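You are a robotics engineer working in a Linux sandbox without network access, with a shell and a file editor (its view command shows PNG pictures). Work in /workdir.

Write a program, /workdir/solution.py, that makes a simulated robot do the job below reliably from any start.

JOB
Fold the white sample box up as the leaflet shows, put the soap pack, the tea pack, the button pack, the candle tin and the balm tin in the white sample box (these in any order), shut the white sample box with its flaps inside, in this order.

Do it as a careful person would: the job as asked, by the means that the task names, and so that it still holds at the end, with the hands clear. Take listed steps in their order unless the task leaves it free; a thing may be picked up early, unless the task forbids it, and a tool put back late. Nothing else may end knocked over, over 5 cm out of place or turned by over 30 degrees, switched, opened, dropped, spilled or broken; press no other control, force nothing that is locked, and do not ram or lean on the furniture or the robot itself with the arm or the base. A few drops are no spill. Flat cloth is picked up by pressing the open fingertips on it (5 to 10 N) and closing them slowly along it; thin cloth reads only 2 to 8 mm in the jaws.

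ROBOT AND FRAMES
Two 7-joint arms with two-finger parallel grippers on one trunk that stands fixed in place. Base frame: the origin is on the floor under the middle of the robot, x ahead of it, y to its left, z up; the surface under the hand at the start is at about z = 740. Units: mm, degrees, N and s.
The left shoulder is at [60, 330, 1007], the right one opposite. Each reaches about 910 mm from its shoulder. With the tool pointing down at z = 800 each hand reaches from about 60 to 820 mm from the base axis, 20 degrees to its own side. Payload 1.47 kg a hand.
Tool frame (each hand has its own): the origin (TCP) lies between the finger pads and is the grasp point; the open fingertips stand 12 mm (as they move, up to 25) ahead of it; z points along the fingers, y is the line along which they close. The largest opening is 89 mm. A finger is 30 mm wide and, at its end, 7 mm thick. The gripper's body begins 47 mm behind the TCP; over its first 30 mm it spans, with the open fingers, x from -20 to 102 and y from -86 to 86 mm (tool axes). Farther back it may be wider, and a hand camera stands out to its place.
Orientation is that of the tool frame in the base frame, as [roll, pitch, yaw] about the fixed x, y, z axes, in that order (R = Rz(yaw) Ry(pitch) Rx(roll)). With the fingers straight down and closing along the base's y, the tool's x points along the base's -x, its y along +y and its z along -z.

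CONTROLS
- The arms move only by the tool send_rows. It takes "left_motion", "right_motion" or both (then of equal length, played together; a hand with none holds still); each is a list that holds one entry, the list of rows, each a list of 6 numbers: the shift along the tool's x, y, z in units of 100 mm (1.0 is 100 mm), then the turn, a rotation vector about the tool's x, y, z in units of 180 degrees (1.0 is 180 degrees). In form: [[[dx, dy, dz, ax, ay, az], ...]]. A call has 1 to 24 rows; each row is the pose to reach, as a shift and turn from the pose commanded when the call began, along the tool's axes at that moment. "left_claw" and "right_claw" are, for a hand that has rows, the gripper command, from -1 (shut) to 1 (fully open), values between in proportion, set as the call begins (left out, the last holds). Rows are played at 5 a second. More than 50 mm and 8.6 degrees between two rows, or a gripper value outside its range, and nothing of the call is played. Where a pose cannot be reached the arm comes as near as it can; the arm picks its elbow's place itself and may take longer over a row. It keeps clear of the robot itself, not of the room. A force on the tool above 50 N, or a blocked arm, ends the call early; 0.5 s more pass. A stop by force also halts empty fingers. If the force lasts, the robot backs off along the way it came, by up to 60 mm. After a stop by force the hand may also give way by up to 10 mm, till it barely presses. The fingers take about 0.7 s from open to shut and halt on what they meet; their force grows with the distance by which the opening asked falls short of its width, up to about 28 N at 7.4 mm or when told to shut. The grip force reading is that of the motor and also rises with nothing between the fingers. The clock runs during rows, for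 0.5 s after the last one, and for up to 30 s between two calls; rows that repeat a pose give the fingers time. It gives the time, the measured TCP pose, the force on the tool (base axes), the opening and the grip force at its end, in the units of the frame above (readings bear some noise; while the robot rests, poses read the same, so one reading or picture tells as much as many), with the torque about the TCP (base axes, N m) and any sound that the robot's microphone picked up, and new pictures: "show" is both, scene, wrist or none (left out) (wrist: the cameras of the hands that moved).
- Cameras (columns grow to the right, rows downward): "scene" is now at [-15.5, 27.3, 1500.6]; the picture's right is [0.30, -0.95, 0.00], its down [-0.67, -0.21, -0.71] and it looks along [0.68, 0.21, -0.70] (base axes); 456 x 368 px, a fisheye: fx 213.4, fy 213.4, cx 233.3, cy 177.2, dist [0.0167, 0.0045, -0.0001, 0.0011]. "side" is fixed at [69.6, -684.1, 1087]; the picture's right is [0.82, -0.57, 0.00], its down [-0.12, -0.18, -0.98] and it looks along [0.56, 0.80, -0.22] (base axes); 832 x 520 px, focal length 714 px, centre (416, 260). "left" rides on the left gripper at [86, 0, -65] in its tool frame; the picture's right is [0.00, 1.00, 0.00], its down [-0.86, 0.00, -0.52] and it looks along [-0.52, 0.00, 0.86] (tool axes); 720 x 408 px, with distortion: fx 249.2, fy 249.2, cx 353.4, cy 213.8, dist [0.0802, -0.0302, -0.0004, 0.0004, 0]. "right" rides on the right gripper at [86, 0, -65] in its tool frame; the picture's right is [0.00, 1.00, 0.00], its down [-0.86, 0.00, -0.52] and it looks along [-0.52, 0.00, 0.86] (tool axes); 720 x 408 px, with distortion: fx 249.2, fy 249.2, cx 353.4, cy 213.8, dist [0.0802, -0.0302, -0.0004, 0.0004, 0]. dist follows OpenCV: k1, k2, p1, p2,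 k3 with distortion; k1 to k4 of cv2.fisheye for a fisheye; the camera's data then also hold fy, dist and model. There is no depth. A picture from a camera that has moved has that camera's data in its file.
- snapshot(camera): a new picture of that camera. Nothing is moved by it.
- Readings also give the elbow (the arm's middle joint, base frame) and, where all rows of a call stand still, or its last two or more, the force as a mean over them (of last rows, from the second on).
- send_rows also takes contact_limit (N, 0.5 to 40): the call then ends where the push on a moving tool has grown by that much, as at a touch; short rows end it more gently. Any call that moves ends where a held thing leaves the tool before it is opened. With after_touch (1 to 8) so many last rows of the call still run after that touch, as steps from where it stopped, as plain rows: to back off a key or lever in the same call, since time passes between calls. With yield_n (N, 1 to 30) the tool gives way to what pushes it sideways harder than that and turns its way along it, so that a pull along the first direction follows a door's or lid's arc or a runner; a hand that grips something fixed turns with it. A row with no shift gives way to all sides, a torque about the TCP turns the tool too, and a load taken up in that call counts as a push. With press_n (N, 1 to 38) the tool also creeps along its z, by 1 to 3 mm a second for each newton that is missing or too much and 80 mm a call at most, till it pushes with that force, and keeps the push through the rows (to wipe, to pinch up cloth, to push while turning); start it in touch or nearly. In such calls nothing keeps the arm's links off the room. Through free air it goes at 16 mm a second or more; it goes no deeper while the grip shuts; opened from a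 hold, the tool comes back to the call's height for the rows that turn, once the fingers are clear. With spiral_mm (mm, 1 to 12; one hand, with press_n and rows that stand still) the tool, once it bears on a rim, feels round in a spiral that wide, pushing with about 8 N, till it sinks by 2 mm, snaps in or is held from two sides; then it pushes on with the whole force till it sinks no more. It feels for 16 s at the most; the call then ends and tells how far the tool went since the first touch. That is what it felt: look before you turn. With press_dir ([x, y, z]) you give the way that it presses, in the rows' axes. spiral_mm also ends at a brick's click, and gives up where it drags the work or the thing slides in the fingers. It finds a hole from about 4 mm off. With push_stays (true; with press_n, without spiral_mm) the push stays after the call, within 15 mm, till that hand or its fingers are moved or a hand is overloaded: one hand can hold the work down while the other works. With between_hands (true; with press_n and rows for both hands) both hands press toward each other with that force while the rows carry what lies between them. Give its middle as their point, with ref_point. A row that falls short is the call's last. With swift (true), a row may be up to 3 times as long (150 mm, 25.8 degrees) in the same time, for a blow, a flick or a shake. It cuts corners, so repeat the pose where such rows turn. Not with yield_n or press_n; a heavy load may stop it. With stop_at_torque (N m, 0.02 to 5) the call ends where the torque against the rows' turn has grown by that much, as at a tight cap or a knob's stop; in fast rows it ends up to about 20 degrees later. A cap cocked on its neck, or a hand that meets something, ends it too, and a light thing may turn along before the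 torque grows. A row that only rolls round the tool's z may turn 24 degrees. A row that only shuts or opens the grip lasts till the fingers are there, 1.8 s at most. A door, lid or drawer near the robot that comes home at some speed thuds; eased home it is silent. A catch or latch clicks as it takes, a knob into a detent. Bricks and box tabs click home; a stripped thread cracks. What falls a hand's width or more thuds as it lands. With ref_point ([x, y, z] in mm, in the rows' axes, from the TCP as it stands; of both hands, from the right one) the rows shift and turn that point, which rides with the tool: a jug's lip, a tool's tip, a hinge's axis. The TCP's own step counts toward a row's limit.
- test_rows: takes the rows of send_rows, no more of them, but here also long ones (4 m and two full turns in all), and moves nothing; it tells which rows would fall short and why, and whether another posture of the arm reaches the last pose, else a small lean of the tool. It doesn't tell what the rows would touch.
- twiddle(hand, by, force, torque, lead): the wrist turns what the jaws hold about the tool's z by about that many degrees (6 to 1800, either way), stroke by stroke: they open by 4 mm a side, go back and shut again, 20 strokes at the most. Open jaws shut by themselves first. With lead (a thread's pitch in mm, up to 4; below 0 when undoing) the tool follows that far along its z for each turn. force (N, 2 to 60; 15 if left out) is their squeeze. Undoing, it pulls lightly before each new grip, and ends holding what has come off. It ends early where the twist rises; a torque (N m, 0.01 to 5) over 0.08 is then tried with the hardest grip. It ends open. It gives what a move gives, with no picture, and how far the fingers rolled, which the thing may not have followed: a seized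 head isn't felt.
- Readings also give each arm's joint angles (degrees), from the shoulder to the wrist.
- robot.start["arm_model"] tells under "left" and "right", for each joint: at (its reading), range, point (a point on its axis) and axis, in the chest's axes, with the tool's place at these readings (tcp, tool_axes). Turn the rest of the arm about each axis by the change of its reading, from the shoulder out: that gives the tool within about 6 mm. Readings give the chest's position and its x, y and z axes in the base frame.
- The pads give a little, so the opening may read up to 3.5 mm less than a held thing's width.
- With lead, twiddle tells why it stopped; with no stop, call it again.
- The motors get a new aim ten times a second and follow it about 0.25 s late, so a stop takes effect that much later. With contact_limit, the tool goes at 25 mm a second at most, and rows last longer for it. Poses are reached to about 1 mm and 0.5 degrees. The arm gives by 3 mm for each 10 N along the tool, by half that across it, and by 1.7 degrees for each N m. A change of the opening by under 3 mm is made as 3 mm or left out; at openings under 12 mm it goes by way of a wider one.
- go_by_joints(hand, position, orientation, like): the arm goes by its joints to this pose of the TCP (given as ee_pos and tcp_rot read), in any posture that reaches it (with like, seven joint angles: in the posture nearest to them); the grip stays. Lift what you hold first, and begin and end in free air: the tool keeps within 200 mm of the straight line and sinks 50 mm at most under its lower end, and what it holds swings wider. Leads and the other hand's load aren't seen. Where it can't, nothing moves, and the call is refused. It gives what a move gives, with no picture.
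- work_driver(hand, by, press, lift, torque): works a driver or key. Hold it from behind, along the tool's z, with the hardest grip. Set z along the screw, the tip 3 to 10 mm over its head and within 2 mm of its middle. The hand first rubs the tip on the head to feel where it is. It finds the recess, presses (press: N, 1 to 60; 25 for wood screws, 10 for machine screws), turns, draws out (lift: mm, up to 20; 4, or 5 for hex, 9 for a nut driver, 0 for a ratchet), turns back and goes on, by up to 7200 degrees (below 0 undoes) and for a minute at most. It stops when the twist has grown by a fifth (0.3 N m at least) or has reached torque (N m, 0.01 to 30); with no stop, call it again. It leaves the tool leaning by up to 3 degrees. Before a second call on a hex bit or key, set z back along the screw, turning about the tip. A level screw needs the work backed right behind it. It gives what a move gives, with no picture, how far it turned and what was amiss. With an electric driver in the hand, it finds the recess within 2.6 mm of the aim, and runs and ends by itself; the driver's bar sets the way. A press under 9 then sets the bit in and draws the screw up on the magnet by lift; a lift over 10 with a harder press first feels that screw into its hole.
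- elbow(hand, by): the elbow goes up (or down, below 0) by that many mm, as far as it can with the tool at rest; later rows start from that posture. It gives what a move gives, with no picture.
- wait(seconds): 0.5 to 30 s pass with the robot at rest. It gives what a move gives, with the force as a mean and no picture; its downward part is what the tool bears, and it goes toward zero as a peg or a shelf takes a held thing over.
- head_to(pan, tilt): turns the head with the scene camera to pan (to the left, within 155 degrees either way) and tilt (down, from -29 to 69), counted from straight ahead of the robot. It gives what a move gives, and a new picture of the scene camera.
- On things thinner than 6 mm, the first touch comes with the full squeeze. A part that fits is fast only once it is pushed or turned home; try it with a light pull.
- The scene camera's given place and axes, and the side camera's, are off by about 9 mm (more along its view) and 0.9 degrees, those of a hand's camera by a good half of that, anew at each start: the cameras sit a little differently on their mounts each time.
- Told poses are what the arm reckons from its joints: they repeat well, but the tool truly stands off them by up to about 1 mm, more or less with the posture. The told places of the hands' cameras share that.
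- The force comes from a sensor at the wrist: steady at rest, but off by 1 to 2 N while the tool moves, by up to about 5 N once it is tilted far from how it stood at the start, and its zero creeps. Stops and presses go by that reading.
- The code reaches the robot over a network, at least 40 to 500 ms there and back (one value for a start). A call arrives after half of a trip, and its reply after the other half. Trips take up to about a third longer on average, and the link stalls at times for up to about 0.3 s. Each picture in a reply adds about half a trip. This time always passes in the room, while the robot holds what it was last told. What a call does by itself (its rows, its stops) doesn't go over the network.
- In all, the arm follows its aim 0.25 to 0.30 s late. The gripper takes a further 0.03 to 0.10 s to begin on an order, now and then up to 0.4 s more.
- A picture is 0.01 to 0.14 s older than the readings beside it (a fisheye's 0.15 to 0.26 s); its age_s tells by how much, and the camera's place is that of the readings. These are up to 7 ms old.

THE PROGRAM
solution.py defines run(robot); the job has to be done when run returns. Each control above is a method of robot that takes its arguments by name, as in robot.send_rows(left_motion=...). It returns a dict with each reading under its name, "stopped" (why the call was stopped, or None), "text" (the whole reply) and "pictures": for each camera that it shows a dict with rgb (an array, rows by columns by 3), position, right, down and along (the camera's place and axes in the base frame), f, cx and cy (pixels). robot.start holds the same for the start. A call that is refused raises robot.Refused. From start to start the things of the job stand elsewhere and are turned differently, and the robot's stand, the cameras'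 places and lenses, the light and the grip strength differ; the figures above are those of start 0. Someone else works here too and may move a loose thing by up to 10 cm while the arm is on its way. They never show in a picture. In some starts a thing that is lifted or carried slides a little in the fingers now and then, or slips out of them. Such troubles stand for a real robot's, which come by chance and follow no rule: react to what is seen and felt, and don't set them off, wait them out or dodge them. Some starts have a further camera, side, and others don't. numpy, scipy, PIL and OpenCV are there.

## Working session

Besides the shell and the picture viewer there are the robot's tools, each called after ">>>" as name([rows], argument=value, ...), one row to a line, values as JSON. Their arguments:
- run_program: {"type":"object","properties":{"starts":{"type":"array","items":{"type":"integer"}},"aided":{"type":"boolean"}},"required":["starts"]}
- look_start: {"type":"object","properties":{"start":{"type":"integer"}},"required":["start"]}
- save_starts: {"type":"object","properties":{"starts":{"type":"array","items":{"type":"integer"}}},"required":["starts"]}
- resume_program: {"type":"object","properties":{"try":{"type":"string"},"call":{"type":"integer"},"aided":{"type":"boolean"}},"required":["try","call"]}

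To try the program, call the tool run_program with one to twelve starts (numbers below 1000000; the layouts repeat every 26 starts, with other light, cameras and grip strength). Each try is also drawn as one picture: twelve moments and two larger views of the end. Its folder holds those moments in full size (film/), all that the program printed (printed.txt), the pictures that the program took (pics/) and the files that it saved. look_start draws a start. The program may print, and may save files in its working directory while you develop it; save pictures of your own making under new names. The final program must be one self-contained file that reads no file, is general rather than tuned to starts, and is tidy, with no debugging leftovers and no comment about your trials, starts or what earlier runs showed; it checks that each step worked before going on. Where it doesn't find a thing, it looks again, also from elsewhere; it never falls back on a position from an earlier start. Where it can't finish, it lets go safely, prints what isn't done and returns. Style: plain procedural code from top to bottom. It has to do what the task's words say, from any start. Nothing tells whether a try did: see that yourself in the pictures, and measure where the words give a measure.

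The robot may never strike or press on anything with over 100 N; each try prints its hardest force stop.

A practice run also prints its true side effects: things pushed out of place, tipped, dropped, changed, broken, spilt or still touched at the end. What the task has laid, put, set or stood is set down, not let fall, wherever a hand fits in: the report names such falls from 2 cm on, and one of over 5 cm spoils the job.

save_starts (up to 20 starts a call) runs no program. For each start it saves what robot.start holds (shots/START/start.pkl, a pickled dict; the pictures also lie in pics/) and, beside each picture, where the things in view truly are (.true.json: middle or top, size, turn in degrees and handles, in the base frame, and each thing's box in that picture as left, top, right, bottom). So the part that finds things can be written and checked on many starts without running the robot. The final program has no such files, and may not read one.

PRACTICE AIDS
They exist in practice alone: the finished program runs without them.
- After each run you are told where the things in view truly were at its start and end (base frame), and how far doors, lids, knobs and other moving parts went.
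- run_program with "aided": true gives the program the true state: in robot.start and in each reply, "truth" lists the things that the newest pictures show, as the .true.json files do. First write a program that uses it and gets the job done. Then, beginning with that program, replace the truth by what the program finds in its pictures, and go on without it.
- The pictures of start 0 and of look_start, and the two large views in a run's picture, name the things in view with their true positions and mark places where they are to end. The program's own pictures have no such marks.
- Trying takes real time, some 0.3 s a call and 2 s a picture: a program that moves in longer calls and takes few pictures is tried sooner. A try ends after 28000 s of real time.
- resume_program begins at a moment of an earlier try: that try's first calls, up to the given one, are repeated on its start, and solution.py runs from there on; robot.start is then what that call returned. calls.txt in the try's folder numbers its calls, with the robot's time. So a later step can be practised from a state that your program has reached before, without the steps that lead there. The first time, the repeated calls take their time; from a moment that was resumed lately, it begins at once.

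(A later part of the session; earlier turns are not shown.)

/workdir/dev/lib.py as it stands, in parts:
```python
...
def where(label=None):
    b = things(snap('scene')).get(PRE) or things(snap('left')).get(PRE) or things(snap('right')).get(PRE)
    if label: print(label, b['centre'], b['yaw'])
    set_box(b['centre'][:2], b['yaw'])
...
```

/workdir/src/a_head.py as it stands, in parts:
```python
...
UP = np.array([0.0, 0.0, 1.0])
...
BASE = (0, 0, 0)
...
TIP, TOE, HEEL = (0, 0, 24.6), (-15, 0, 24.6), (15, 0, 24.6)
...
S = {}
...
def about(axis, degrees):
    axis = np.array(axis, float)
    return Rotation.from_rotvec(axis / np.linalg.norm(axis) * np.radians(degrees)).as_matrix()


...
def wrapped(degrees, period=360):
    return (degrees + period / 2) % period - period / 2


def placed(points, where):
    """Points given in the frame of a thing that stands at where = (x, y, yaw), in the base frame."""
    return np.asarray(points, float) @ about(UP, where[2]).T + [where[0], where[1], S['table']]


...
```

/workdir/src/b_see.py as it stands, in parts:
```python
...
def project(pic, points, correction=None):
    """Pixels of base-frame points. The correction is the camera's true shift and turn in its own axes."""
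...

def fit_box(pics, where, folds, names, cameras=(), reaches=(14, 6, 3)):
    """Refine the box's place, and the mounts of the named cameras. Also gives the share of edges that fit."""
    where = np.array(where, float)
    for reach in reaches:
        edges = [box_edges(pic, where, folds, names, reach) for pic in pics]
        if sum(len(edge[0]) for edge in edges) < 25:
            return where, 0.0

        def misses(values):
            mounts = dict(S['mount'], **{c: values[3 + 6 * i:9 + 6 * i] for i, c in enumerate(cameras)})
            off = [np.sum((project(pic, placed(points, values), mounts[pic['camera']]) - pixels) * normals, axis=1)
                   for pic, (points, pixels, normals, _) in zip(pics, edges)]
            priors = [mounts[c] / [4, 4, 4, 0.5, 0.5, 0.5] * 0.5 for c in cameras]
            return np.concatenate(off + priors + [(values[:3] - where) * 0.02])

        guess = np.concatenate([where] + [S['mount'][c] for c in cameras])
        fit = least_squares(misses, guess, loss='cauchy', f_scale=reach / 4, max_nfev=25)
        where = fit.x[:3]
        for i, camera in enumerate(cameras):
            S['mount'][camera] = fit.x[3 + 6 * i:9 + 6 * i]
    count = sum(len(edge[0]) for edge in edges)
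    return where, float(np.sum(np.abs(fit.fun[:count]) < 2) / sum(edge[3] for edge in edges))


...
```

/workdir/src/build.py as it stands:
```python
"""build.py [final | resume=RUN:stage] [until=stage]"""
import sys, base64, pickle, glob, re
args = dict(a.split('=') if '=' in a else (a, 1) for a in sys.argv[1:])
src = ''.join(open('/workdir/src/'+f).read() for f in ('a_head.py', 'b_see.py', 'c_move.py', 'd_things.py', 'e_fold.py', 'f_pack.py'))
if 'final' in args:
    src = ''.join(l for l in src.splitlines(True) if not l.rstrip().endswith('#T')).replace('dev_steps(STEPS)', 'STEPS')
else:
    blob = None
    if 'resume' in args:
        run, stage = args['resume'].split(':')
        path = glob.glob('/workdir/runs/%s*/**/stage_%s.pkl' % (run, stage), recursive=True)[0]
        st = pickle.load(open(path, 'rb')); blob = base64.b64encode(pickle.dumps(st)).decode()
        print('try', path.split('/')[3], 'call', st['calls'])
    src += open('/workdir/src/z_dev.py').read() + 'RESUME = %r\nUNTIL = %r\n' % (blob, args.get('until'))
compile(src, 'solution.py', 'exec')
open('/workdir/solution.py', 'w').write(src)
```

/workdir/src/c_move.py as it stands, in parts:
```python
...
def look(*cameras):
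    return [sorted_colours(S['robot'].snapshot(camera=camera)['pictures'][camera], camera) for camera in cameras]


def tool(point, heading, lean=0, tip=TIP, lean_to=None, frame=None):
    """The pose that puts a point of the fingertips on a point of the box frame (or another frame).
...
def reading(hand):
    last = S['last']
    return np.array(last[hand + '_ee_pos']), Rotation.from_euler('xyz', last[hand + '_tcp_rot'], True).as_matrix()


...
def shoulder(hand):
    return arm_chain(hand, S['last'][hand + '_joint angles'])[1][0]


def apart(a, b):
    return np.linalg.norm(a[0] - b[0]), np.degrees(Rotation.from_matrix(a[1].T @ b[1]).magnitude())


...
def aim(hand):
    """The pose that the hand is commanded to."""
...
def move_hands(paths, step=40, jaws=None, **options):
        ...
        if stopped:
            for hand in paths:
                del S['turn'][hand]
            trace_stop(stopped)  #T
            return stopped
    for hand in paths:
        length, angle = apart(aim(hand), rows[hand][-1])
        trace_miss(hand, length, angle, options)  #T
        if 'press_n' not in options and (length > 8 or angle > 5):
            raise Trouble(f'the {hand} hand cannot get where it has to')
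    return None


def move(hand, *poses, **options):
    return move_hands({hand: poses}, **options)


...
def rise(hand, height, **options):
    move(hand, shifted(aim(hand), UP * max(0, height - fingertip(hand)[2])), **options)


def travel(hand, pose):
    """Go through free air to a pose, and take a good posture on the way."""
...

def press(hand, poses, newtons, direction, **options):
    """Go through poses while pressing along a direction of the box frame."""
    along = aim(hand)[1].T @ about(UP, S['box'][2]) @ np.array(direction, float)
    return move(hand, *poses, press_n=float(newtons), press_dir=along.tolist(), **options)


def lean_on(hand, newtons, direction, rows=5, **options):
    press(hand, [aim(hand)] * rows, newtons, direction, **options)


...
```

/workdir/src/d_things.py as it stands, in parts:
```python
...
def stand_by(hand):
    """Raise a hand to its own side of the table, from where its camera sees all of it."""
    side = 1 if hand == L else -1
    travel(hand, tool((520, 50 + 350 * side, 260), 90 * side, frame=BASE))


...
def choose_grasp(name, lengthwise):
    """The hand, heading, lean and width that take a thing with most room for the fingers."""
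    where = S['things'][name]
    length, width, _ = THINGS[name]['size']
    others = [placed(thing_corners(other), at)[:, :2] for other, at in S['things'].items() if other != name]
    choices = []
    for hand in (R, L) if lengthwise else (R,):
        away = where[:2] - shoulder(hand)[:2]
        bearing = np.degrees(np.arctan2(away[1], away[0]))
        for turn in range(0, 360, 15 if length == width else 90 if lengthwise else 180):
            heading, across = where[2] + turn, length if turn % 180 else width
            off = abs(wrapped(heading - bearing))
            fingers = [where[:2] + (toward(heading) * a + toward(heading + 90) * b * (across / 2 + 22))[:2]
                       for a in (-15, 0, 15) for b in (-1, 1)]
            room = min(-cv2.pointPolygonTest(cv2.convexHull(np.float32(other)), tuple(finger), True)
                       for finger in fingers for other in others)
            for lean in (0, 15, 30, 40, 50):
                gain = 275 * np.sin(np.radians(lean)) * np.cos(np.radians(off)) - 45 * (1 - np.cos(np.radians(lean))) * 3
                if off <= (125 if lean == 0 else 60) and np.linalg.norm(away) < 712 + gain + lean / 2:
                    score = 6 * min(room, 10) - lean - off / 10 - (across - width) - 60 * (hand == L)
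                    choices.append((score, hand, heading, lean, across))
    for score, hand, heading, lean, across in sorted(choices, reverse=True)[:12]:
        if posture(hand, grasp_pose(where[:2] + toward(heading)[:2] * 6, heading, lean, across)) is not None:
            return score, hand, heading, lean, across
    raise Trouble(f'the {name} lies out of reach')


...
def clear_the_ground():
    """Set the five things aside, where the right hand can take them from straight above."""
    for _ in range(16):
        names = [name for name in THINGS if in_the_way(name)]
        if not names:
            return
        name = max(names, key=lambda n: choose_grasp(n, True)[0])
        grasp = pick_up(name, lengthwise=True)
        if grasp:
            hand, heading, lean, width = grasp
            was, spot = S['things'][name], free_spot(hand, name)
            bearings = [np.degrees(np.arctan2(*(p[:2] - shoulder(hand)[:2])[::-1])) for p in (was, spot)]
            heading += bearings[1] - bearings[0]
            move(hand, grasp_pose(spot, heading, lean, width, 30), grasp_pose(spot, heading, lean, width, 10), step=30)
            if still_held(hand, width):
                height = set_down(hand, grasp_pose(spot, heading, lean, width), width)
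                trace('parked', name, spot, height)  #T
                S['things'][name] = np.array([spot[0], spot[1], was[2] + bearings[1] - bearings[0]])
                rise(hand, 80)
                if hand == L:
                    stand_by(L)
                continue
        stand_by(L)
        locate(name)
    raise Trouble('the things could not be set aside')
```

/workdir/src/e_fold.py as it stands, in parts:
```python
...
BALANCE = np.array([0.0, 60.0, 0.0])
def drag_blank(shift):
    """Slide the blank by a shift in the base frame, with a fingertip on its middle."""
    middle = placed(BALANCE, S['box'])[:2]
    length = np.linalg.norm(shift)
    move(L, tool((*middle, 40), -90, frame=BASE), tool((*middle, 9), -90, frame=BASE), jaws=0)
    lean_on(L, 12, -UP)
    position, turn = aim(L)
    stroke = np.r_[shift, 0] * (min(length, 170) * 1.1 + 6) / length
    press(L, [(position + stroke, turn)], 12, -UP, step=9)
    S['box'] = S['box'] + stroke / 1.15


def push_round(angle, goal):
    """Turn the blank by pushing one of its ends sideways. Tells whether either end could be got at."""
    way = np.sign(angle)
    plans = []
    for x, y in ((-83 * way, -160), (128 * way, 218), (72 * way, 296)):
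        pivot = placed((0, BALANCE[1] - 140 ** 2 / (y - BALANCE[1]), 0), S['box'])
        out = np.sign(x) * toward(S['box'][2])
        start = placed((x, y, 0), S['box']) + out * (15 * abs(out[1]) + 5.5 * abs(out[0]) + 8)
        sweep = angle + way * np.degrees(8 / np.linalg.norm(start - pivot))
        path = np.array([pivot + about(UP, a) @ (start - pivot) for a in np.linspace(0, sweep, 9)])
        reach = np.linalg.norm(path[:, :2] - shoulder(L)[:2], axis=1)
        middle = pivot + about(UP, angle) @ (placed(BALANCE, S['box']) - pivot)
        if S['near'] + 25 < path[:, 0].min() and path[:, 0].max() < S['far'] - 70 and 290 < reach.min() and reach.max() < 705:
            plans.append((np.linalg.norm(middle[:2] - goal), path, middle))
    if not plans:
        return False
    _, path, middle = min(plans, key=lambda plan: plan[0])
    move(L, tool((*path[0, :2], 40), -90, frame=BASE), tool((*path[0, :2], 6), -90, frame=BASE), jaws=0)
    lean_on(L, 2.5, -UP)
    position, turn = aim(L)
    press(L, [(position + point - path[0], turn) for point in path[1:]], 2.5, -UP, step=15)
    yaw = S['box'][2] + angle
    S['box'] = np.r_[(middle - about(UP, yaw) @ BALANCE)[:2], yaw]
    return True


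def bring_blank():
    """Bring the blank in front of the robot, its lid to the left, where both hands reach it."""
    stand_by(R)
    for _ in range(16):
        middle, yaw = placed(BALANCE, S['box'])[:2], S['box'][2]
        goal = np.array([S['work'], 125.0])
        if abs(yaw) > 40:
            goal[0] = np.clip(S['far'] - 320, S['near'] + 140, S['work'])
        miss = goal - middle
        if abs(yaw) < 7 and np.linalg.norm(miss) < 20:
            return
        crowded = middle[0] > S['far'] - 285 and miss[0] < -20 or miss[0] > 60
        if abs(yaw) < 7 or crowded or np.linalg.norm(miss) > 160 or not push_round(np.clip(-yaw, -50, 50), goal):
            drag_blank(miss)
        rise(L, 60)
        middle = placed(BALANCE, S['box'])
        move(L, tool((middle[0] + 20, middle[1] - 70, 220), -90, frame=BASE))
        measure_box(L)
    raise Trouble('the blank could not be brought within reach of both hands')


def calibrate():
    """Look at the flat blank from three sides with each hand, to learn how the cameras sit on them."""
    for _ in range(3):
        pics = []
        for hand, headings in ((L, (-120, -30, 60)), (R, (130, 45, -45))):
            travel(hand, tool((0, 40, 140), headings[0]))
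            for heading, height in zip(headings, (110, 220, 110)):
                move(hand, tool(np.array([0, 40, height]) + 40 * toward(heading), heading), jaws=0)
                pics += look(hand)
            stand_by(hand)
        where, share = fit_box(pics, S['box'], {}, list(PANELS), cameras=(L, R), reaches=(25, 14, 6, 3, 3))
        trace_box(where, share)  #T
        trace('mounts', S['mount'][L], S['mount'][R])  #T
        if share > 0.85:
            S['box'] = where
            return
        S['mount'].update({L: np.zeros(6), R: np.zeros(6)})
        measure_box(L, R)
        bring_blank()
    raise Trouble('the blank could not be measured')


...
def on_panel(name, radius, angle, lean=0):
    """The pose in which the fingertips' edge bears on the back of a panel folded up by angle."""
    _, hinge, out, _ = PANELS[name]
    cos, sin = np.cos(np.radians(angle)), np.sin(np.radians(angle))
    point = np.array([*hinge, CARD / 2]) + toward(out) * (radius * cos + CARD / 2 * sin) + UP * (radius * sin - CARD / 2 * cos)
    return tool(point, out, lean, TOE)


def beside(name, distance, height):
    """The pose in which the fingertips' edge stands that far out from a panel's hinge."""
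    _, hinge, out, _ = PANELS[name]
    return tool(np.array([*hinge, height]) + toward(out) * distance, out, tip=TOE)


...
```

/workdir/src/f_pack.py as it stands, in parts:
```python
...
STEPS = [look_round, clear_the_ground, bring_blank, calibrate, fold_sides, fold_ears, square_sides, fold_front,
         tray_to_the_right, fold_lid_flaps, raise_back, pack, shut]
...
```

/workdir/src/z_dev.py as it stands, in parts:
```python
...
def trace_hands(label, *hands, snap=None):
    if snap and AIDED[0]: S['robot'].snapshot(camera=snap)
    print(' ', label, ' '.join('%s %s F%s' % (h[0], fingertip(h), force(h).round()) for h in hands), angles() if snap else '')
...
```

```bash
cd /workdir; cat src/f_pack.py src/z_dev.py; ls runs | tail -5; ls runs/035_start2 | head -30
```

```text
# ---------------------------------------------------------------- packing and shutting

def in_box_frame(where):
    return about(UP, -S['box'][2]) @ (placed([0, 0, 0], where) - placed([0, 0, 0], S['box']))


def lies_in_box(pics, name):
    """Whether the pictures show the thing near its place in the box."""
    for pic in pics:
        where, share = fit_thing(pic, name, placed([*THINGS[name]['place'], 0], S['box']), CARD)
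        trace_thing(name, where, share)  #T
        if share > 0.25 and np.all(np.abs(in_box_frame(where)[:2]) < [60, 48]):
            S['things'][name] = where
            return True
    return False


def put_in(name):
    thing = THINGS[name]
    for _ in range(6):
        grasp = pick_up(name)
        if grasp:
            _, heading, _, width = grasp
            wanted = S['box'][2] - thing['lies']

            def held(x, y, lift):
                return grasp_pose(placed((x, y, 0), S['box']), wanted, 0, width, lift)

            x, y = thing['place']
            stopped = move(R, held(x, -135, 30), held(x, -125, 66), held(x, y, 66), held(x, y, 26), step=30)
            if not stopped and still_held(R, width):
                height = set_down(R, held(x, y, CARD), width)
                trace_hands('set down %.1f' % height, R)  #T
                rise(R, 75, step=20)
                move(R, tool((0, 40, 150), -90))
                if lies_in_box(measure_box(R, L), name):
                    return
        rise(R, 100)
        locate(name)
    raise Trouble(f'the {name} could not be put in')


def part_packs():
    """Open the fingers between the first two packs, to make room for the third."""
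    move(R, tool((-1, -23, 90), -90), tool((-1, -23, 28), -90), jaws=0)
    if not move(R, tool((-1, -23, 14.5), -90), contact_limit=3):
        for width in (18, 30, 41, 52):
            move(R, *[tool((-1, -23, 14.5), -90, tip=open_tip(width))] * 2, jaws=width)
        set_jaws(R, 35)
    rise(R, 90)


def pack():
    for name in THINGS:
        if name == 'button pack':
            part_packs()
        put_in(name)


def shut():
    """Push the lid over; the right fingertips stand on the front wall as a ramp that leads the flap inside."""
    def on_lid(angle, radius, lean=0):
        cos, sin = np.cos(np.radians(angle)), np.sin(np.radians(angle))
        return tool((0, 76.5 - radius * sin + CARD / 2 * cos, 54.5 + radius * cos + CARD / 2 * sin), 90, lean, TOE)

    def ramp(y, height):
        return tool((0, y, height), -90, 18, TOE)

    move(R, ramp(-64.5, 100), ramp(-64.5, 68), jaws=0)
    move(R, ramp(-64.5, 50), contact_limit=2)
    pin(R, 8)
    move(L, tool((0, 320, 130), 90, 20, TOE), on_panel('back', 195, 25, 35))
    push_back_wall(np.linspace(30, 95, 9))
    for angle, radius, lean in ((15, 115, 25), (30, 100, 15), (45, 85, 8), (55, 75, 0), (60, 75, 0), (64, 75, 0), (68, 75, 0), (73, 75, 0), (77, 75, 0)):
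        move(L, on_lid(angle, radius, lean), step=8)
        trace_hands('lid %d' % angle, L, R, snap=L if angle in (45, 68, 77) else None)  #T
        if np.linalg.norm(force(L)) > 25:
            raise Trouble('the lid is stuck')
    move(R, ramp(-80, 70), ramp(-160, 110), step=15)
    move(L, on_lid(84, 75), on_lid(91.5, 75), step=5)
    trace_hands('down', L, snap=L)  #T
    act('wait', seconds=5)
    rise(L, 150, step=15)
    S['folds'].update({'back': 90, 'lid': 91, 'flap': 88})
    act('wait', seconds=5)
    pics = measure_box(L, R)
    trace('lid', seen_fold(pics, 'lid', [91, 85, 80, 70, 50]))  #T


# ---------------------------------------------------------------- the job

def look_round():
    stand_by(L)
    stand_by(R)
    feel_table()
    pics = look(L, R)
    S['box'] = search_box(pics + look('scene'), {})
    pics = measure_box(L, R) + look('scene')
    survey_table(pics)
    S['work'] = max(470, S['near'] + 170)
    for name in THINGS:
        S['things'][name] = find_thing(pics, name)
        if S['things'][name] is None:
            locate(name)
    trace('table', S['table'], S['near'], S['right'], S['far'])  #T


def tray_to_the_right():
    shift_tray((S['work'], -110, 0))


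STEPS = [look_round, clear_the_ground, bring_blank, calibrate, fold_sides, fold_ears, square_sides, fold_front,
         tray_to_the_right, fold_lid_flaps, raise_back, pack, shut]


def run(robot):
    S.update(robot=robot, last=robot.start, table=740.0, box=np.zeros(3), folds={}, firm=[], things={}, turn={},
             clicks=0, mount={camera: np.zeros(6) for camera in (L, R, 'scene')})
    for step in dev_steps(STEPS):
        dev_stage(step)  #T
        try:
            step()
        except Trouble as trouble:
            print('Not done:', trouble)
            return
    dev_stage(None)  #T

import pickle, base64, time
np.set_printoptions(precision=1, suppress=True, linewidth=200)
PRE = 'white sample box'
SHORT = {'left side':'LS','right side':'RS','left front ear':'LF','right front ear':'RF','left back ear':'LB','right back ear':'RB','front wall':'FW','wall top':'WT','inner wall':'IW','back wall':'BW','lid':'LID','left lid wing':'LW','right lid wing':'RW','lid flap':'FL'}
TRUTH = {}; SHOWN = {}; CALLS = [0]
def truth_of(r):
    t = r.get('truth') or []
    if isinstance(t, dict): t = t.get('things', [])
    return {x['name']: x for x in t}
class Counted:
    def __init__(self, robot): self.r = robot; self.start = robot.start; self.Refused = robot.Refused
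    def __getattr__(self, name):
        def f(**kw):
            r = getattr(self.r, name)(**kw); CALLS[0] += 1
            if name == 'snapshot': TRUTH.update(truth_of(r))
            for l in r.get('text', '').split('\n'):
                if l.startswith('heard'): print('  >>', l, '@%d' % CALLS[0])
            return r
        return f
def angles():
    out = []
    for k, v in SHORT.items():
        if PRE+' '+k in TRUTH:
            a = TRUTH[PRE+' '+k]['now']
            if abs(a-SHOWN.get(v, 0)) > 1.2: out.append('%s=%.0f' % (v, a)); SHOWN[v] = a
    return ' '.join(out)
def trace(*a): print(*[round(float(x), 2) if isinstance(x, (float, np.floating)) else x for x in a])
def trace_stop(why):
    if 'as was asked' not in why: print('STOP @%d' % CALLS[0], why[:110])
def trace_miss(hand, length, angle, options):
    if 'press_n' not in options and (length > 2.5 or angle > 2):
        print('miss @%d' % CALLS[0], hand, round(length, 1), round(angle, 1), np.array(S['last'][hand+'_joint angles']).round(), [l[:160] for l in S['last']['text'].split('\n') if not l.startswith(('left_', 'right_', 'chest', 'head', 'time'))][:2] if length > 5 or angle > 4 else '')
def trace_box(where, share):
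    b = TRUTH.get(PRE)
    print('box', where, '%.2f' % share, '' if not b else 'err %s' % (np.r_[where[:2]-b['centre'][:2], wrapped(where[2]-b['yaw'])]), angles(), '@%d' % CALLS[0])
def trace_thing(name, where, share, *more):
    t = TRUTH.get(name)
    print(name[:6], where, '%.2f' % share, '' if not t or where is None else 'err %s' % np.r_[where[:2]-t['centre'][:2], wrapped(where[2]-t['yaw'], 180)*('pack' in name)], *[round(m) if not isinstance(m, str) else m for m in more], '@%d' % CALLS[0])
def trace_hands(label, *hands, snap=None):
    if snap and AIDED[0]: S['robot'].snapshot(camera=snap)
    print(' ', label, ' '.join('%s %s F%s' % (h[0], fingertip(h), force(h).round()) for h in hands), angles() if snap else '')
AIDED = [False]
def dev_steps(steps):
    AIDED[0] = 'truth' in S['robot'].start
    S['robot'] = Counted(S['robot'])
    names = [s.__name__ for s in steps]
    if RESUME:
        state = pickle.loads(base64.b64decode(RESUME)); CALLS[0] = state.pop('calls')
        if 'arm_model' not in S['robot'].start: S['robot'].start = dict(S['robot'].start, arm_model=state['arm_model'])
        i = names.index(state.pop('stage')); S.update(state)
    else: i = 0
    return steps[i:names.index(UNTIL)+1 if UNTIL else None]
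def dev_stage(step):
    name = step.__name__ if step else 'end'
    print('==', name, '@%d' % CALLS[0], 't=%.0f' % S['last']['time_s'], 'cpu %.0f' % time.process_time())
    state = {k: v for k, v in S.items() if k not in ('robot', 'last')}
    state.update(stage=name, calls=CALLS[0], arm_model=S['robot'].start['arm_model'])
    pickle.dump(state, open('stage_%s.pkl' % name, 'wb'))
031_start4
032_start4
033_start4
034_start4
035_start2
calls.txt
film
film.png
pics
printed.txt
solution.py
stage_bring_blank.pkl
stage_clear_the_ground.pkl
stage_look_round.pkl
```

```bash
cd /workdir/src; python3 - <<'E'
s=open('e_fold.py').read()
s=s.replace('''def bring_blank():
    """Bring the blank in front of the robot, its lid to the left, where both hands reach it."""
    stand_by(R)
    for _ in range(16):
''','''def over_blank():
    middle = placed(BALANCE, S['box'])
    hover(L, tool((min(middle[0] + 20, 640), middle[1] - 70, 220), -90, frame=BASE))


def bring_blank():
    """Bring the blank in front of the robot, its lid to the left, where both hands reach it."""
    stand_by(R)
    for _ in range(16):
''')
s=s.replace('''        crowded = middle[0]''','''        over_blank()
        crowded = middle[0]''')
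s=s.replace('''        rise(L, 60)
        middle = placed(BALANCE, S['box'])
        move(L, tool((middle[0] + 20, middle[1] - 70, 220), -90, frame=BASE))
''','''        rise(L, 60)
        over_blank()
''')
open('e_fold.py','w').write(s)
s=open('c_move.py').read()
s=s.replace('''def press(hand, poses''','''def hover(hand, pose):
    """Go to a pose in free air: straight if the hand has little to turn, else by the joints."""
    length, angle = apart(reading(hand), pose)
    if angle > 50:
        travel(hand, pose)
    elif length > 3 or angle > 1:
        move(hand, pose)


def press(hand, poses''')
open('c_move.py','w').write(s)
E
python3 build.py resume=035:bring_blank until=fold_sides; sed -n 70,82p ../runs/035_start2/calls.txt | cut -c1-150
```

```text
try 035_start2 call 77
70 132.2 s send_rows
71 134.0 s send_rows
72 136.0 s send_rows
73 137.3 s send_rows
74 141.7 s send_rows
75 143.4 s send_rows
76 145.1 s send_rows
77 146.5 s send_rows
78 147.9 s send_rows
79 150.8 s go_by_joints
80 156.1 s send_rows
81 158.4 s send_rows
```

>>> resume_program(try="035_start2", call=77, aided=true)

```text
start 2: the program ran to its end; ended at 368 s after 108 calls; force stops 0; side effects: none; picture: runs/036_start2/film.png
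truly, at the start (base frame, mm): white sample box middle [526.0, 308.0, 741.0], turned 76.0 degrees; soap pack middle [533.0, 99.0, 749.0], turned 114.0 degrees; white sample box inside top [524.0, 308.0, 743.0], turned 76.0 degrees; tea pack middle [625.0, -1.0, 749.0], turned -108.0 degrees; button pack middle [730.0, 57.0, 748.0], turned 46.0 degrees; candle tin middle [731.0, -41.0, 749.0], turned 116.0 degrees; balm tin middle [840.0, -19.0, 749.0], turned 24.0 degrees; white sample box left back ear middle [400.0, 222.0, 741.0], turned to 0.0 degrees (shut 90.0, open 0.0); cap rail middle [644.0, -705.0, 749.0], turned -179.0 degrees; white sample box left side middle [499.0, 198.0, 741.0], turned to -0.0 degrees (shut 90.0, open 0.0); white sample box left lid wing middle [303.0, 257.0, 741.0], turned to 0.0 degrees (shut 90.0, open 0.0); white sample box back wall middle [425.0, 332.0, 741.0], turned to -0.0 degrees (shut 90.0, open 0.0); white sample box lid middle [330.0, 355.0, 741.0], turned to -0.0 degrees (shut 90.0, open 0.0); cap rail middle [644.0, -767.0, 749.0], turned -180.0 degrees; long strip middle [644.0, -833.0, 779.0], turned -180.0 degrees; white sample box left front ear middle [599.0, 174.0, 741.0], turned to -0.0 degrees (shut 90.0, open 0.0)
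truly, at the end (base frame, mm): white sample box middle [471.0, 57.0, 741.0], turned 5.0 degrees; soap pack middle [689.0, -403.0, 749.0], turned 66.0 degrees; white sample box inside top [471.0, 59.0, 743.0], turned 5.0 degrees; tea pack middle [689.0, -301.0, 749.0], turned -136.0 degrees; button pack middle [566.0, -400.0, 748.0], turned 8.0 degrees; candle tin middle [567.0, -300.0, 749.0], turned 96.0 degrees; balm tin middle [468.0, -300.0, 749.0], turned 10.0 degrees; white sample box lid flap middle [447.0, 351.0, 741.0], turned to 0.0 degrees (shut 90.0, open 0.0); white sample box right lid wing middle [556.0, 269.0, 742.0], turned to 0.1 degrees (shut 90.0, open 0.0); white sample box lid middle [455.0, 258.0, 742.0], turned to -0.0 degrees (shut 90.0, open 0.0); white sample box inner wall middle [484.0, -105.0, 742.0], turned to 0.1 degrees (shut 90.0, open 0.0); white sample box left lid wing middle [353.0, 253.0, 742.0], turned to 0.1 degrees (shut 90.0, open 0.0); white sample box wall top middle [481.0, -76.0, 742.0], turned to -0.1 degrees (shut 90.0, open 0.0); white sample box right back ear middle [575.0, 168.0, 742.0], turned to 0.2 degrees (shut 90.0, open 0.0); white sample box back wall middle [463.0, 160.0, 742.0], turned to 0.0 degrees (shut 90.0, open 0.0); white sample box front wall middle [479.0, -46.0, 742.0], turned to 0.0 degrees (shut 90.0, open 0.0)
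truly, parts that move: white sample box left back ear turns from 90 (shut) to 0 (open) degrees: 0 at the start, 0 to 0.2 on the way, 0.1 at the end; white sample box left side turns from 90 (shut) to 0 (open) degrees: -0 at the start, -0 to 0.3 on the way, 0.2 at the end; white sample box left lid wing turns from 90 (shut) to 0 (open) degrees: 0 at the start, 0 to 0.1 on the way, 0.1 at the end; white sample box back wall turns from 90 (shut) to 0 (open) degrees: -0 at the start, -0 to 0.1 on the way, 0 at the end; white sample box lid turns from 90 (shut) to 0 (open) degrees: -0 at the start, -0.1 to -0 on the way, -0 at the end; white sample box left front ear turns from 90 (shut) to 0 (open) degrees: -0 at the start, -0 to 0.3 on the way, 0.2 at the end; white sample box right side turns from 90 (shut) to 0 (open) degrees: -0 at the start, -0 to 0.3 on the way, 0.2 at the end; white sample box right back ear turns from 90 (shut) to 0 (open) degrees: 0 at the start, 0 to 0.2 on the way, 0.2 at the end
== bring_blank @77 t=146 cpu 0
box [531.4 141.   79.9] 0.90 err [-0.6  1.  -1.1]  @87
miss @93 left 3.3 0.2 [ 35.  53.  -1.  62.   1.  65. -56.] 
box [447.5  28.3  34.7] 0.64 err [-1.5  1.3 -0.3]  @95
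lost [360.5  -4.1  -1.4] 0.0
box [425.1   0.3  27.1] 0.81 err [ 4.1 -2.7  0.1]  @109
box [492.   64.7  25.1] 0.87 err [-0.  -0.3 -0.9]  @117
miss @122 left 7.3 0.0 [ 37.  42.   9.  81.  -7.  58. -42.] ["left joints allow a turn about the tool's z of: [150.0, -240.0]"]
lost [446.9  86.2   3.5] 0.21
box [465.6  48.7  18. ] 0.84 err [-0.4 -0.3 -1. ]  @124
box [446.3  39.   13. ] 0.84 err [-0.7  0.  -1. ]  @131
box [431.1  32.5   8.9] 0.84 err [ 1.1  0.5 -0.1]  @138
box [413.3  28.3   4.2] 0.82 err [ 1.3  0.3 -0.8]  @145
box [471.8  58.    4.2] 0.85 err [ 0.8  1.  -0.8]  @151
== calibrate @151 t=299 cpu 4
box [485.   59.7  24.5] 1.00 err [14.   2.7 19.5]  @171
mounts [-42.5   8.6   0.2   0.4  10.3 -17.8] [-43.3   8.4   5.3  -0.1  10.9 -16.8]
== fold_sides @171 t=338 cpu 6
refused right
lost [485.4  33.   24.6] 0.31
box [ 730. -630.   96.] 0.00 err [ 259. -687.   91.]  @184
Not done: the box is not to be seen
```

```bash
cd /workdir/src; python3 - <<'E'
s=open('e_fold.py').read()
old=s[s.index('def push_round'):s.index('def over_blank')]
new='''def push_round(angle, goal):
    """Turn the blank by pushing one of its ends sideways. Tells whether either end could be got at."""
    way = np.sign(angle)
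    plans = []
    for x, y in ((-83 * way, -160), (128 * way, 218), (72 * way, 296)):
        pivot = placed((0, BALANCE[1] - 170 ** 2 / (y - BALANCE[1]), 0), S['box'])
        start = placed((x + 23 * np.sign(x), y, 0), S['box'])
        turns = np.linspace(0, angle + way * np.degrees(8 / np.linalg.norm(start - pivot)), 9)
        path = np.array([pivot + about(UP, a) @ (start - pivot) for a in turns])[:, :2]
        reach = np.linalg.norm(path - shoulder(L)[:2], axis=1)
        middle = pivot + about(UP, angle) @ (placed(BALANCE, S['box']) - pivot)
        on_table = S['near'] + 25 < path[:, 0].min() and path[:, 0].max() < S['far'] - 70
        if on_table and 290 < reach.min() and reach.max() < 705:
            plans.append((np.linalg.norm(middle[:2] - goal), path, turns, middle))
    if not plans:
        return False
    _, path, turns, middle = min(plans, key=lambda plan: plan[0])
    ahead = bearing(L, path[4])
    heading = ahead + wrapped(S['box'][2] + angle / 2 - ahead, 180) - angle / 2
    hover(L, tool((*path[0], 100), heading, frame=BASE))
    move(L, tool((*path[0], 6), heading, frame=BASE), jaws=0)
    lean_on(L, 3, -UP)
    offset = aim(L)[0] - tool((*path[0], 0), heading, frame=BASE)[0]
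    press(L, [tool(np.r_[point, 0] + offset, heading + a, frame=BASE) for point, a in zip(path[1:], turns[1:])],
          3, -UP, step=15)
    trace_hands('pushed', L)  #T
    yaw = S['box'][2] + angle
    S['box'] = np.r_[(middle - about(UP, yaw) @ BALANCE)[:2], yaw]
    return True


'''
s=s.replace(old,new)
s=s.replace('''        over_blank()
        crowded = middle[0]''','''        crowded = middle[0]''')
s=s.replace('''    move(L, tool((*middle, 40), -90, frame=BASE), tool((*middle, 9), -90, frame=BASE), jaws=0)
''','''    hover(L, tool((*middle, 100), -90, frame=BASE))
    move(L, tool((*middle, 9), -90, frame=BASE), jaws=0)
''')
old=s[s.index('        for hand, headings in ((L, (-120'):s.index('        where, share = fit_box(pics, S[\'box\'], {}, list')]
new='''        for hand, views in ((L, ((0, 180, 130, -120), (40, -40, 200, -30), (30, 230, 110, 60))),
                            (R, ((0, -60, 130, 120), (40, 110, 200, 30), (30, -130, 110, -60)))):
            for *point, heading in views:
                hover(hand, tool(point, heading))
                pics += look(hand)
            stand_by(hand)
'''
s=s.replace(old,new)
open('e_fold.py','w').write(s)

s=open('c_move.py').read()
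s=s.replace('''def apart(a, b):''','''def bearing(hand, point):
    """The direction from the hand's shoulder to a point."""
    away = point[:2] - shoulder(hand)[:2]
    return np.degrees(np.arctan2(away[1], away[0]))


def apart(a, b):''')
s=s.replace("(length > 8 or angle > 5)","(length > 15 or angle > 6)")
s=s.replace('''    length, angle = apart(reading(hand), pose)
    if angle > 50:
        travel(hand, pose)
    elif length > 3 or angle > 1:
        move(hand, pose)
''','''    now = reading(hand)
    rolls = [wrapped(np.degrees(np.arctan2(turn[1, 0], turn[0, 0])) - bearing(hand, position))
             for position, turn in (now, pose)]
    if max(np.abs(rolls)) > 140 or abs(rolls[1] - rolls[0]) > 120:
        travel(hand, pose)
    else:
        move(hand, pose)
''').replace("straight if the hand has little to turn, else by the joints","straight where the wrist has room to turn, else by the joints")
open('c_move.py','w').write(s)

s=open('d_things.py').read()
s=s.replace('''        away = where[:2] - shoulder(hand)[:2]
        bearing = np.degrees(np.arctan2(away[1], away[0]))
''','''        distance = np.linalg.norm(where[:2] - shoulder(hand)[:2])
''').replace("off = abs(wrapped(heading - bearing))","off = abs(wrapped(heading - bearing(hand, where)))").replace("np.linalg.norm(away) < 712","distance < 712")
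s=s.replace('''            bearings = [np.degrees(np.arctan2(*(p[:2] - shoulder(hand)[:2])[::-1])) for p in (was, spot)]
            heading += bearings[1] - bearings[0]
''','''            swing = bearing(hand, spot) - bearing(hand, was)
            heading += swing
''').replace("was[2] + bearings[1] - bearings[0]","was[2] + swing")
open('d_things.py','w').write(s)

s=open('b_see.py').read()
old=s[s.index("            off = [np.sum((project"):s.index("        where = fit.x[:3]")]
new='''            off = np.concatenate([
                np.sum((project(pic, placed(points, values), mounts[pic['camera']]) - pixels) * normals, axis=1)
                for pic, (points, pixels, normals, _) in zip(pics, edges)])
            priors = [mounts[c] / [4, 4, 4, 0.5, 0.5, 0.5] for c in cameras]
            return np.concatenate([softened(off, reach / 4), *priors, (values[:3] - where) * 0.02])

        fit = least_squares(misses, np.concatenate([where] + [S['mount'][c] for c in cameras]), max_nfev=25)
'''
s=s.replace(old,new)
s=s.replace("np.abs(fit.fun[:count]) < 2)","np.abs(fit.fun[:count]) < softened(2.8, reach / 4))")
s=s.replace('''def fit_box(''','''def softened(misses, scale):
    """Misses scaled down so that outliers count for little in a sum of squares."""
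    return np.sign(misses) * scale * np.sqrt(np.log1p((misses / scale) ** 2))


def fit_box(''')
open('b_see.py','w').write(s)
E
python3 build.py resume=035:bring_blank until=fold_sides
```

```text
try 035_start2 call 77
```

>>> resume_program(try="035_start2", call=77, aided=true)

```text
start 2: the program ran to its end; ended at 353 s after 91 calls; force stops 0; side effects: sample box is still touched; sample box left side is still touched; picture: runs/037_start2/film.png
truly, at the start (base frame, mm): white sample box middle [526.0, 308.0, 741.0], turned 76.0 degrees; soap pack middle [533.0, 99.0, 749.0], turned 114.0 degrees; white sample box inside top [524.0, 308.0, 743.0], turned 76.0 degrees; tea pack middle [625.0, -1.0, 749.0], turned -108.0 degrees; button pack middle [730.0, 57.0, 748.0], turned 46.0 degrees; candle tin middle [731.0, -41.0, 749.0], turned 116.0 degrees; balm tin middle [840.0, -19.0, 749.0], turned 24.0 degrees; white sample box left back ear middle [400.0, 222.0, 741.0], turned to 0.0 degrees (shut 90.0, open 0.0); cap rail middle [644.0, -705.0, 749.0], turned -179.0 degrees; white sample box left side middle [499.0, 198.0, 741.0], turned to -0.0 degrees (shut 90.0, open 0.0); white sample box left lid wing middle [303.0, 257.0, 741.0], turned to 0.0 degrees (shut 90.0, open 0.0); white sample box back wall middle [425.0, 332.0, 741.0], turned to -0.0 degrees (shut 90.0, open 0.0); white sample box lid middle [330.0, 355.0, 741.0], turned to -0.0 degrees (shut 90.0, open 0.0); cap rail middle [644.0, -767.0, 749.0], turned -180.0 degrees; long strip middle [644.0, -833.0, 779.0], turned -180.0 degrees; white sample box left front ear middle [599.0, 174.0, 741.0], turned to -0.0 degrees (shut 90.0, open 0.0)
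truly, at the end (base frame, mm): white sample box middle [467.0, 64.0, 741.0], turned -1.0 degrees; soap pack middle [689.0, -403.0, 749.0], turned 66.0 degrees; white sample box inside top [467.0, 66.0, 743.0], turned -1.0 degrees; tea pack middle [689.0, -301.0, 749.0], turned -136.0 degrees; button pack middle [566.0, -400.0, 748.0], turned 8.0 degrees; candle tin middle [567.0, -300.0, 749.0], turned 96.0 degrees; balm tin middle [468.0, -300.0, 749.0], turned 10.0 degrees; white sample box right side middle [557.0, 63.0, 768.0], turned to 83.8 degrees (shut 90.0, open 0.0); white sample box left side middle [392.0, 66.0, 766.0], turned to 115.1 degrees (shut 90.0, open 0.0); white sample box right front ear middle [555.0, -40.0, 768.0], turned to -0.9 degrees (shut 90.0, open 0.0); white sample box left front ear middle [390.0, -37.0, 765.0], turned to 0.3 degrees (shut 90.0, open 0.0); white sample box right back ear middle [559.0, 165.0, 768.0], turned to -0.9 degrees (shut 90.0, open 0.0); white sample box left back ear middle [394.0, 168.0, 765.0], turned to 0.2 degrees (shut 90.0, open 0.0); white sample box front wall middle [465.0, -39.0, 742.0], turned to 0.1 degrees (shut 90.0, open 0.0); white sample box back wall middle [469.0, 168.0, 741.0], turned to 0.1 degrees (shut 90.0, open 0.0); white sample box wall top middle [465.0, -69.0, 742.0], turned to -0.0 degrees (shut 90.0, open 0.0)
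truly, parts that move: white sample box left back ear turns from 90 (shut) to 0 (open) degrees: 0 at the start, 0 to 0.2 on the way, 0.2 at the end; white sample box left side turns from 90 (shut) to 0 (open) degrees: -0 at the start, -0 to 115.1 on the way, 115.1 at the end; white sample box left lid wing turns from 90 (shut) to 0 (open) degrees: 0 at the start, 0 to 0 on the way, 0 at the end; white sample box back wall turns from 90 (shut) to 0 (open) degrees: -0 at the start, -0 to 0.1 on the way, 0.1 at the end; white sample box lid turns from 90 (shut) to 0 (open) degrees: -0 at the start, -0.1 to -0 on the way, -0 at the end; white sample box left front ear turns from 90 (shut) to 0 (open) degrees: -0 at the start, -0 to 0.3 on the way, 0.3 at the end; white sample box right side turns from 90 (shut) to 0 (open) degrees: -0 at the start, -0 to 141.4 on the way, 83.8 at the end; white sample box right back ear turns from 90 (shut) to 0 (open) degrees: 0 at the start, -14 to 0.2 on the way, -0.9 at the end
== bring_blank @77 t=146 cpu 1
box [532.2 141.5  79.1] 0.94 err [-0.8  1.5 -0.9]  @87
  pushed l [-207.7 -114.1    0.6] F[ 2. -1.  5.] 
miss @94 left 2.8 0.3 [33. 52.  7. 63. -6. 65. 68.] 
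box [429.7  21.   28.9] 0.80 err [-1.3  1.  -1.1]  @96
box [498.6  63.1  28.4] 0.92 err [-0.4 -0.9 -0.6]  @103
box [500.6  72.4  28.3] 0.90 err [-0.4 -0.6 -0.7]  @110
  pushed l [ -82.1 -166.9    0.4] F[ 1. -1.  3.] 
miss @115 left 2.6 0.3 [36. 40. 11. 85. -9. 56. 49.] 
box [409.9  59.2  -0.4] 0.93 err [ 0.9  1.2 -0.4]  @117
box [469.8  63.8  -0.4] 0.94 err [ 0.8  1.8 -0.4]  @124
== calibrate @124 t=249 cpu 2
box [468.9  61.7   0.1] 1.00 err [-0.1 -0.3  0.1]  @141
mounts [ 0.5  2.  -4.1  0.4  0.  -0.6] [ 0.2  1.2  1.2 -0.2  0.5  0.3]
== fold_sides @141 t=284 cpu 3
box [468.6  61.3   0.1] 1.00 err [-0.4 -0.7  0.1]  @147
miss @148 right 2.5 0.3 [31. 64.  5. 46. -5. 70. 35.] 
  lifted r [127.6  -1.5  44.9] F[ 6. -1.  3.] l [-59.4  -0.7   2.9] F[-3.  1. 33.] 
  over r [69.3 -0.4 29.9] F[ 3. -2.  9.] l [-59.4  -0.7   2.9] F[-2.  1. 33.] 
box [465.3  62.4  -0.6] 0.99 err [-0.7 -0.6  0.4] RS=84 @160
  lifted l [-132.5    1.2   42.2] F[-8.  2.  4.] r [59.3  0.3  2.2] F[ 2. -1. 31.] 
miss @168 left 25.1 0.0 [  43.    7.   -4.  139.    1.   34. -142.] ['left hand out of reach, approached as far as the arm can: row 8 (row 8: the arm would meet the other arm; short by 5.0 mm and 0.0 degrees)', "left joints allow a turn about the tool's z of: [30.0, -190.0]"]
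Not done: the left hand cannot get where it has to
```

```bash
cd /workdir/src; python3 - <<'E'
s=open('build.py').read()
s=s.replace("compile(src","    if 'extra' in args: src += open('/workdir/dev/'+args['extra']).read()\ncompile(src")
open('build.py','w').write(s)
E
cat > ../dev/probe.py <<'E'
import re
def rows_for(hand, poses):
    position, turn = aim(hand)
    return [[[*map(float, turn.T @ (p - position) / 100), *map(float, Rotation.from_matrix(turn.T @ r).as_rotvec() / np.pi)] for p, r in poses]]
def margin(label, pl, pr, mover):
    d = (pr[0]-pl[0])*[1,1,0]; d /= np.linalg.norm(d)
    P = {L: pl, R: pr}; sg = {L: 1, R: -1}
    paths = {}
    for h in (L, R):
        k = sg[h]*(h == mover)
        paths[h] = [(P[h][0]+UP*60-k*d*60, P[h][1]), (P[h][0]-k*d*60, P[h][1])]+[(P[h][0]+k*d*s, P[h][1]) for s in range(-50, 81, 10)]
    t = S['robot'].test_rows(left_motion=rows_for(L, paths[L]), right_motion=rows_for(R, paths[R]))['text']
    m = re.search(r'row (\d+): ([^;)]*)', t)
    if VERB: print(t[:500])
    print(label, 'ok' if not m else ((int(m.group(1))-3)*10-60, m.group(2)[:40]))
VERB = False
def fold_sides():
    global VERB
    travel(L, tool((-120, 0, 140), 180)); travel(R, tool((120, 0, 140), 0))
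    for bx, by in ((470, 65), (470, 0), (510, 30)):
        S['box'] = np.array([bx, by, 0.]); print('box', bx, by)
        for sx, worker, holder in ((-1, L, R), (1, R, L)):
            out = 90-90*sx; own = -90 if holder == R else 90
            for label, hp, wl in (('base', tool((-58*sx, 0, 3), out+180), 0),
                                  ('side20', tool((-58*sx, 0, 3), out+180, 20, lean_to=own), 0),
                                  ('out10', tool((-72*sx, 0, 3), out+180, 10, HEEL), 0),
                                  ('own20', tool((-58*sx, 0, 3), own, 20, HEEL), 0),
                                  ('worker15', tool((-58*sx, 0, 3), out+180), 15)):
                wp = on_panel(('side', sx), 42, 153, wl)
                VERB = label == 'base' and by == 65 and sx == -1
                margin('  %d %s' % (sx, label), *((wp, hp) if worker == L else (hp, wp)), worker)
STEPS[4] = fold_sides
E
python3 build.py resume=037:fold_sides until=fold_sides extra=probe.py
```

```text
try 037_start2 call 141
```

>>> resume_program(try="037_start2", call=141, aided=true)

```text
start 2: the program ran to its end; ended at 309 s after 34 calls; force stops 0; side effects: none; picture: runs/038_start2/film.png
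truly, at the start (base frame, mm): white sample box middle [526.0, 308.0, 741.0], turned 76.0 degrees; soap pack middle [533.0, 99.0, 749.0], turned 114.0 degrees; white sample box inside top [524.0, 308.0, 743.0], turned 76.0 degrees; tea pack middle [625.0, -1.0, 749.0], turned -108.0 degrees; button pack middle [730.0, 57.0, 748.0], turned 46.0 degrees; candle tin middle [731.0, -41.0, 749.0], turned 116.0 degrees; balm tin middle [840.0, -19.0, 749.0], turned 24.0 degrees; white sample box left back ear middle [400.0, 222.0, 741.0], turned to 0.0 degrees (shut 90.0, open 0.0); cap rail middle [644.0, -705.0, 749.0], turned -179.0 degrees; white sample box left side middle [499.0, 198.0, 741.0], turned to -0.0 degrees (shut 90.0, open 0.0); white sample box left lid wing middle [303.0, 257.0, 741.0], turned to 0.0 degrees (shut 90.0, open 0.0); white sample box back wall middle [425.0, 332.0, 741.0], turned to -0.0 degrees (shut 90.0, open 0.0); white sample box lid middle [330.0, 355.0, 741.0], turned to -0.0 degrees (shut 90.0, open 0.0); cap rail middle [644.0, -767.0, 749.0], turned -180.0 degrees; long strip middle [644.0, -833.0, 779.0], turned -180.0 degrees; white sample box left front ear middle [599.0, 174.0, 741.0], turned to -0.0 degrees (shut 90.0, open 0.0)
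truly, at the end (base frame, mm): white sample box middle [469.0, 62.0, 741.0], turned 0.0 degrees; soap pack middle [689.0, -403.0, 749.0], turned 66.0 degrees; white sample box inside top [469.0, 64.0, 743.0], turned 0.0 degrees; tea pack middle [689.0, -301.0, 749.0], turned -136.0 degrees; button pack middle [566.0, -400.0, 748.0], turned 8.0 degrees; candle tin middle [567.0, -300.0, 749.0], turned 96.0 degrees; balm tin middle [468.0, -300.0, 749.0], turned 10.0 degrees; white sample box left side middle [356.0, 62.0, 742.0], turned to 0.2 degrees (shut 90.0, open 0.0); white sample box right side middle [582.0, 63.0, 742.0], turned to 0.2 degrees (shut 90.0, open 0.0); white sample box left front ear middle [356.0, -40.0, 742.0], turned to 0.3 degrees (shut 90.0, open 0.0); white sample box right front ear middle [582.0, -40.0, 742.0], turned to 0.3 degrees (shut 90.0, open 0.0); white sample box left back ear middle [356.0, 165.0, 742.0], turned to 0.2 degrees (shut 90.0, open 0.0); white sample box right back ear middle [582.0, 165.0, 742.0], turned to 0.2 degrees (shut 90.0, open 0.0); white sample box front wall middle [469.0, -41.0, 742.0], turned to 0.1 degrees (shut 90.0, open 0.0); white sample box back wall middle [469.0, 166.0, 742.0], turned to 0.0 degrees (shut 90.0, open 0.0); white sample box wall top middle [469.0, -71.0, 742.0], turned to -0.0 degrees (shut 90.0, open 0.0)
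truly, parts that move: white sample box left back ear turns from 90 (shut) to 0 (open) degrees: 0 at the start, 0 to 0.2 on the way, 0.2 at the end; white sample box left side turns from 90 (shut) to 0 (open) degrees: -0 at the start, -0 to 0.2 on the way, 0.2 at the end; white sample box left lid wing turns from 90 (shut) to 0 (open) degrees: 0 at the start, 0 to 0 on the way, 0 at the end; white sample box back wall turns from 90 (shut) to 0 (open) degrees: -0 at the start, -0 to 0.1 on the way, 0 at the end; white sample box lid turns from 90 (shut) to 0 (open) degrees: -0 at the start, -0.1 to -0 on the way, -0 at the end; white sample box left front ear turns from 90 (shut) to 0 (open) degrees: -0 at the start, -0 to 0.3 on the way, 0.3 at the end; white sample box right side turns from 90 (shut) to 0 (open) degrees: -0 at the start, -0 to 0.2 on the way, 0.2 at the end; white sample box right back ear turns from 90 (shut) to 0 (open) degrees: 0 at the start, 0 to 0.2 on the way, 0.2 at the end
== fold_sides @141 t=284 cpu 0
box 470 65
left hand would fall short: row 7, 8, 9, 10, 11, 12, 13, 14, 15, 16 (row 7: the arm would meet the other arm; short by 6.0 mm and 0.0 degrees; another posture of the arm reaches the last pose)
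  -1 base (-20, 'the arm would meet the other arm')
  -1 side20 ok
  -1 out10 (20, 'the arm would meet the other arm')
  -1 own20 (30, 'the arm would meet the other arm')
  -1 worker15 (50, 'the arm would meet the other arm')
  1 base (30, 'the arm would meet the other arm')
  1 side20 ok
  1 out10 ok
  1 own20 (-80, 'joint 7 at its end (1 is at the shoulder')
  1 worker15 (-80, 'the arm is stretched')
box 470 0
  -1 base (-30, 'the arm would meet the other arm')
  -1 side20 (60, 'the arm would meet the other arm')
  -1 out10 (10, 'the arm would meet the other arm')
  -1 own20 (0, 'the arm would meet the other arm')
  -1 worker15 (40, 'the arm would meet the other arm')
  1 base (30, 'the arm would meet the other arm')
  1 side20 (70, 'the arm would meet the other arm')
  1 out10 (70, 'the arm would meet the other arm')
  1 own20 (-80, 'joint 7 at its end (1 is at the shoulder')
  1 worker15 ok
box 510 30
  -1 base (-30, 'the arm would meet the other arm')
  -1 side20 (70, 'the arm would meet the other arm')
  -1 out10 (10, 'the arm would meet the other arm')
  -1 own20 (10, 'the arm would meet the other arm')
  -1 worker15 (40, 'the arm would meet the other arm')
  1 base (30, 'the arm would meet the other arm')
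  1 side20 ok
  1 out10 (70, 'the arm would meet the other arm')
  1 own20 (-80, 'joint 7 at its end (1 is at the shoulder')
  1 worker15 (-80, 'the arm is stretched')
== end @175 t=296 cpu 1
```

```bash
cd /workdir/src; python3 - <<'E'
s=open('../dev/probe.py').read()
s=s[:s.index('def fold_sides')]+'''def fold_sides():
    S['box'] = np.array([470, 25, 0.])
    travel(L, tool((-100, 150, 140), 90)); travel(R, tool((60, -200, 130), -90))
    for sx, sy in ((-1, 1), (1, 1), (1, -1), (-1, -1)):
        worker, holder = (L, R) if sy > 0 else (R, L)
        for angle in (100, 152):
            cos, sin = np.cos(np.radians(angle)), np.sin(np.radians(angle))
            wp = tool((sx * (88.5 - 40 * sin + 15.5 * cos), sy * (73.2 + 40 * cos + 15.5 * sin), 15), 90 * sy)
            for lean in (0, 15):
                hp = tool((-50 * sx, -(35 + lean) * sy, 3), -90 * sy, lean, HEEL if lean else TIP)
                margin('ear %d %d %d lean %d' % (sx, sy, angle, lean), *((wp, hp) if worker == L else (hp, wp)), worker)
    margin('square', tool((-97, 0, 35), 90), tool((97, 0, 35), -90), R)
    for lean in (20, 28):
        hp = tool((0, 45, 3), 90, lean, HEEL)
        margin('bent %d' % lean, hp, tool((0, -32, 57), -90, 5, TOE), R)
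        margin('roll %d' % lean, hp, tool((0, -63, 28), 0), R)
    for by in (-130,):
        S['box'] = np.array([470, by, 0.])
        margin('flap', on_panel('flap', 35, 143), tool((0, 145, 3), -90, 12, HEEL), L)
        margin('flap20', on_panel('flap', 35, 143), tool((0, 140, 3), -90, 20, HEEL), L)
        margin('back', on_panel('back', 175, 94, 35), tool((0, -35, 3), -90, 10, HEEL), L)
        margin('shut', tool((0, 3, 74), 90, 0, TOE), tool((0, -64.5, 56), -90, 18, TOE), L)
        margin('shut8', tool((0, 3, 74), 90, 8, TOE), tool((0, -64.5, 56), -90, 18, TOE), L)
        travel(L, tool((-140, 215, 140), 180)); travel(R, tool((100, 215, 140), 0))
        for sx, worker, holder in ((-1, L, R), (1, R, L)):
            out = 90-90*sx; own = -90 if holder == R else 90
            for label, hp in (('out12', tool((-55*sx, 215, 3), out+180, 12, HEEL)), ('side16', tool((-50*sx, 215, 3), out+180, 16, lean_to=own))):
                for wl, wp in (('over', on_panel(('wing', sx), 35, 142)), ('start', beside(('wing', sx), 70, 30))):
                    margin('wing %d %s %s' % (sx, label, wl), *((wp, hp) if worker == L else (hp, wp)), worker)
STEPS[4] = fold_sides
'''
s=s.replace("k*d*60","k*d*(60 if 'start' not in label else 0)")
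open('../dev/probe.py','w').write(s)
E
python3 build.py resume=037:fold_sides until=fold_sides extra=probe.py
```

```text
try 037_start2 call 141
```

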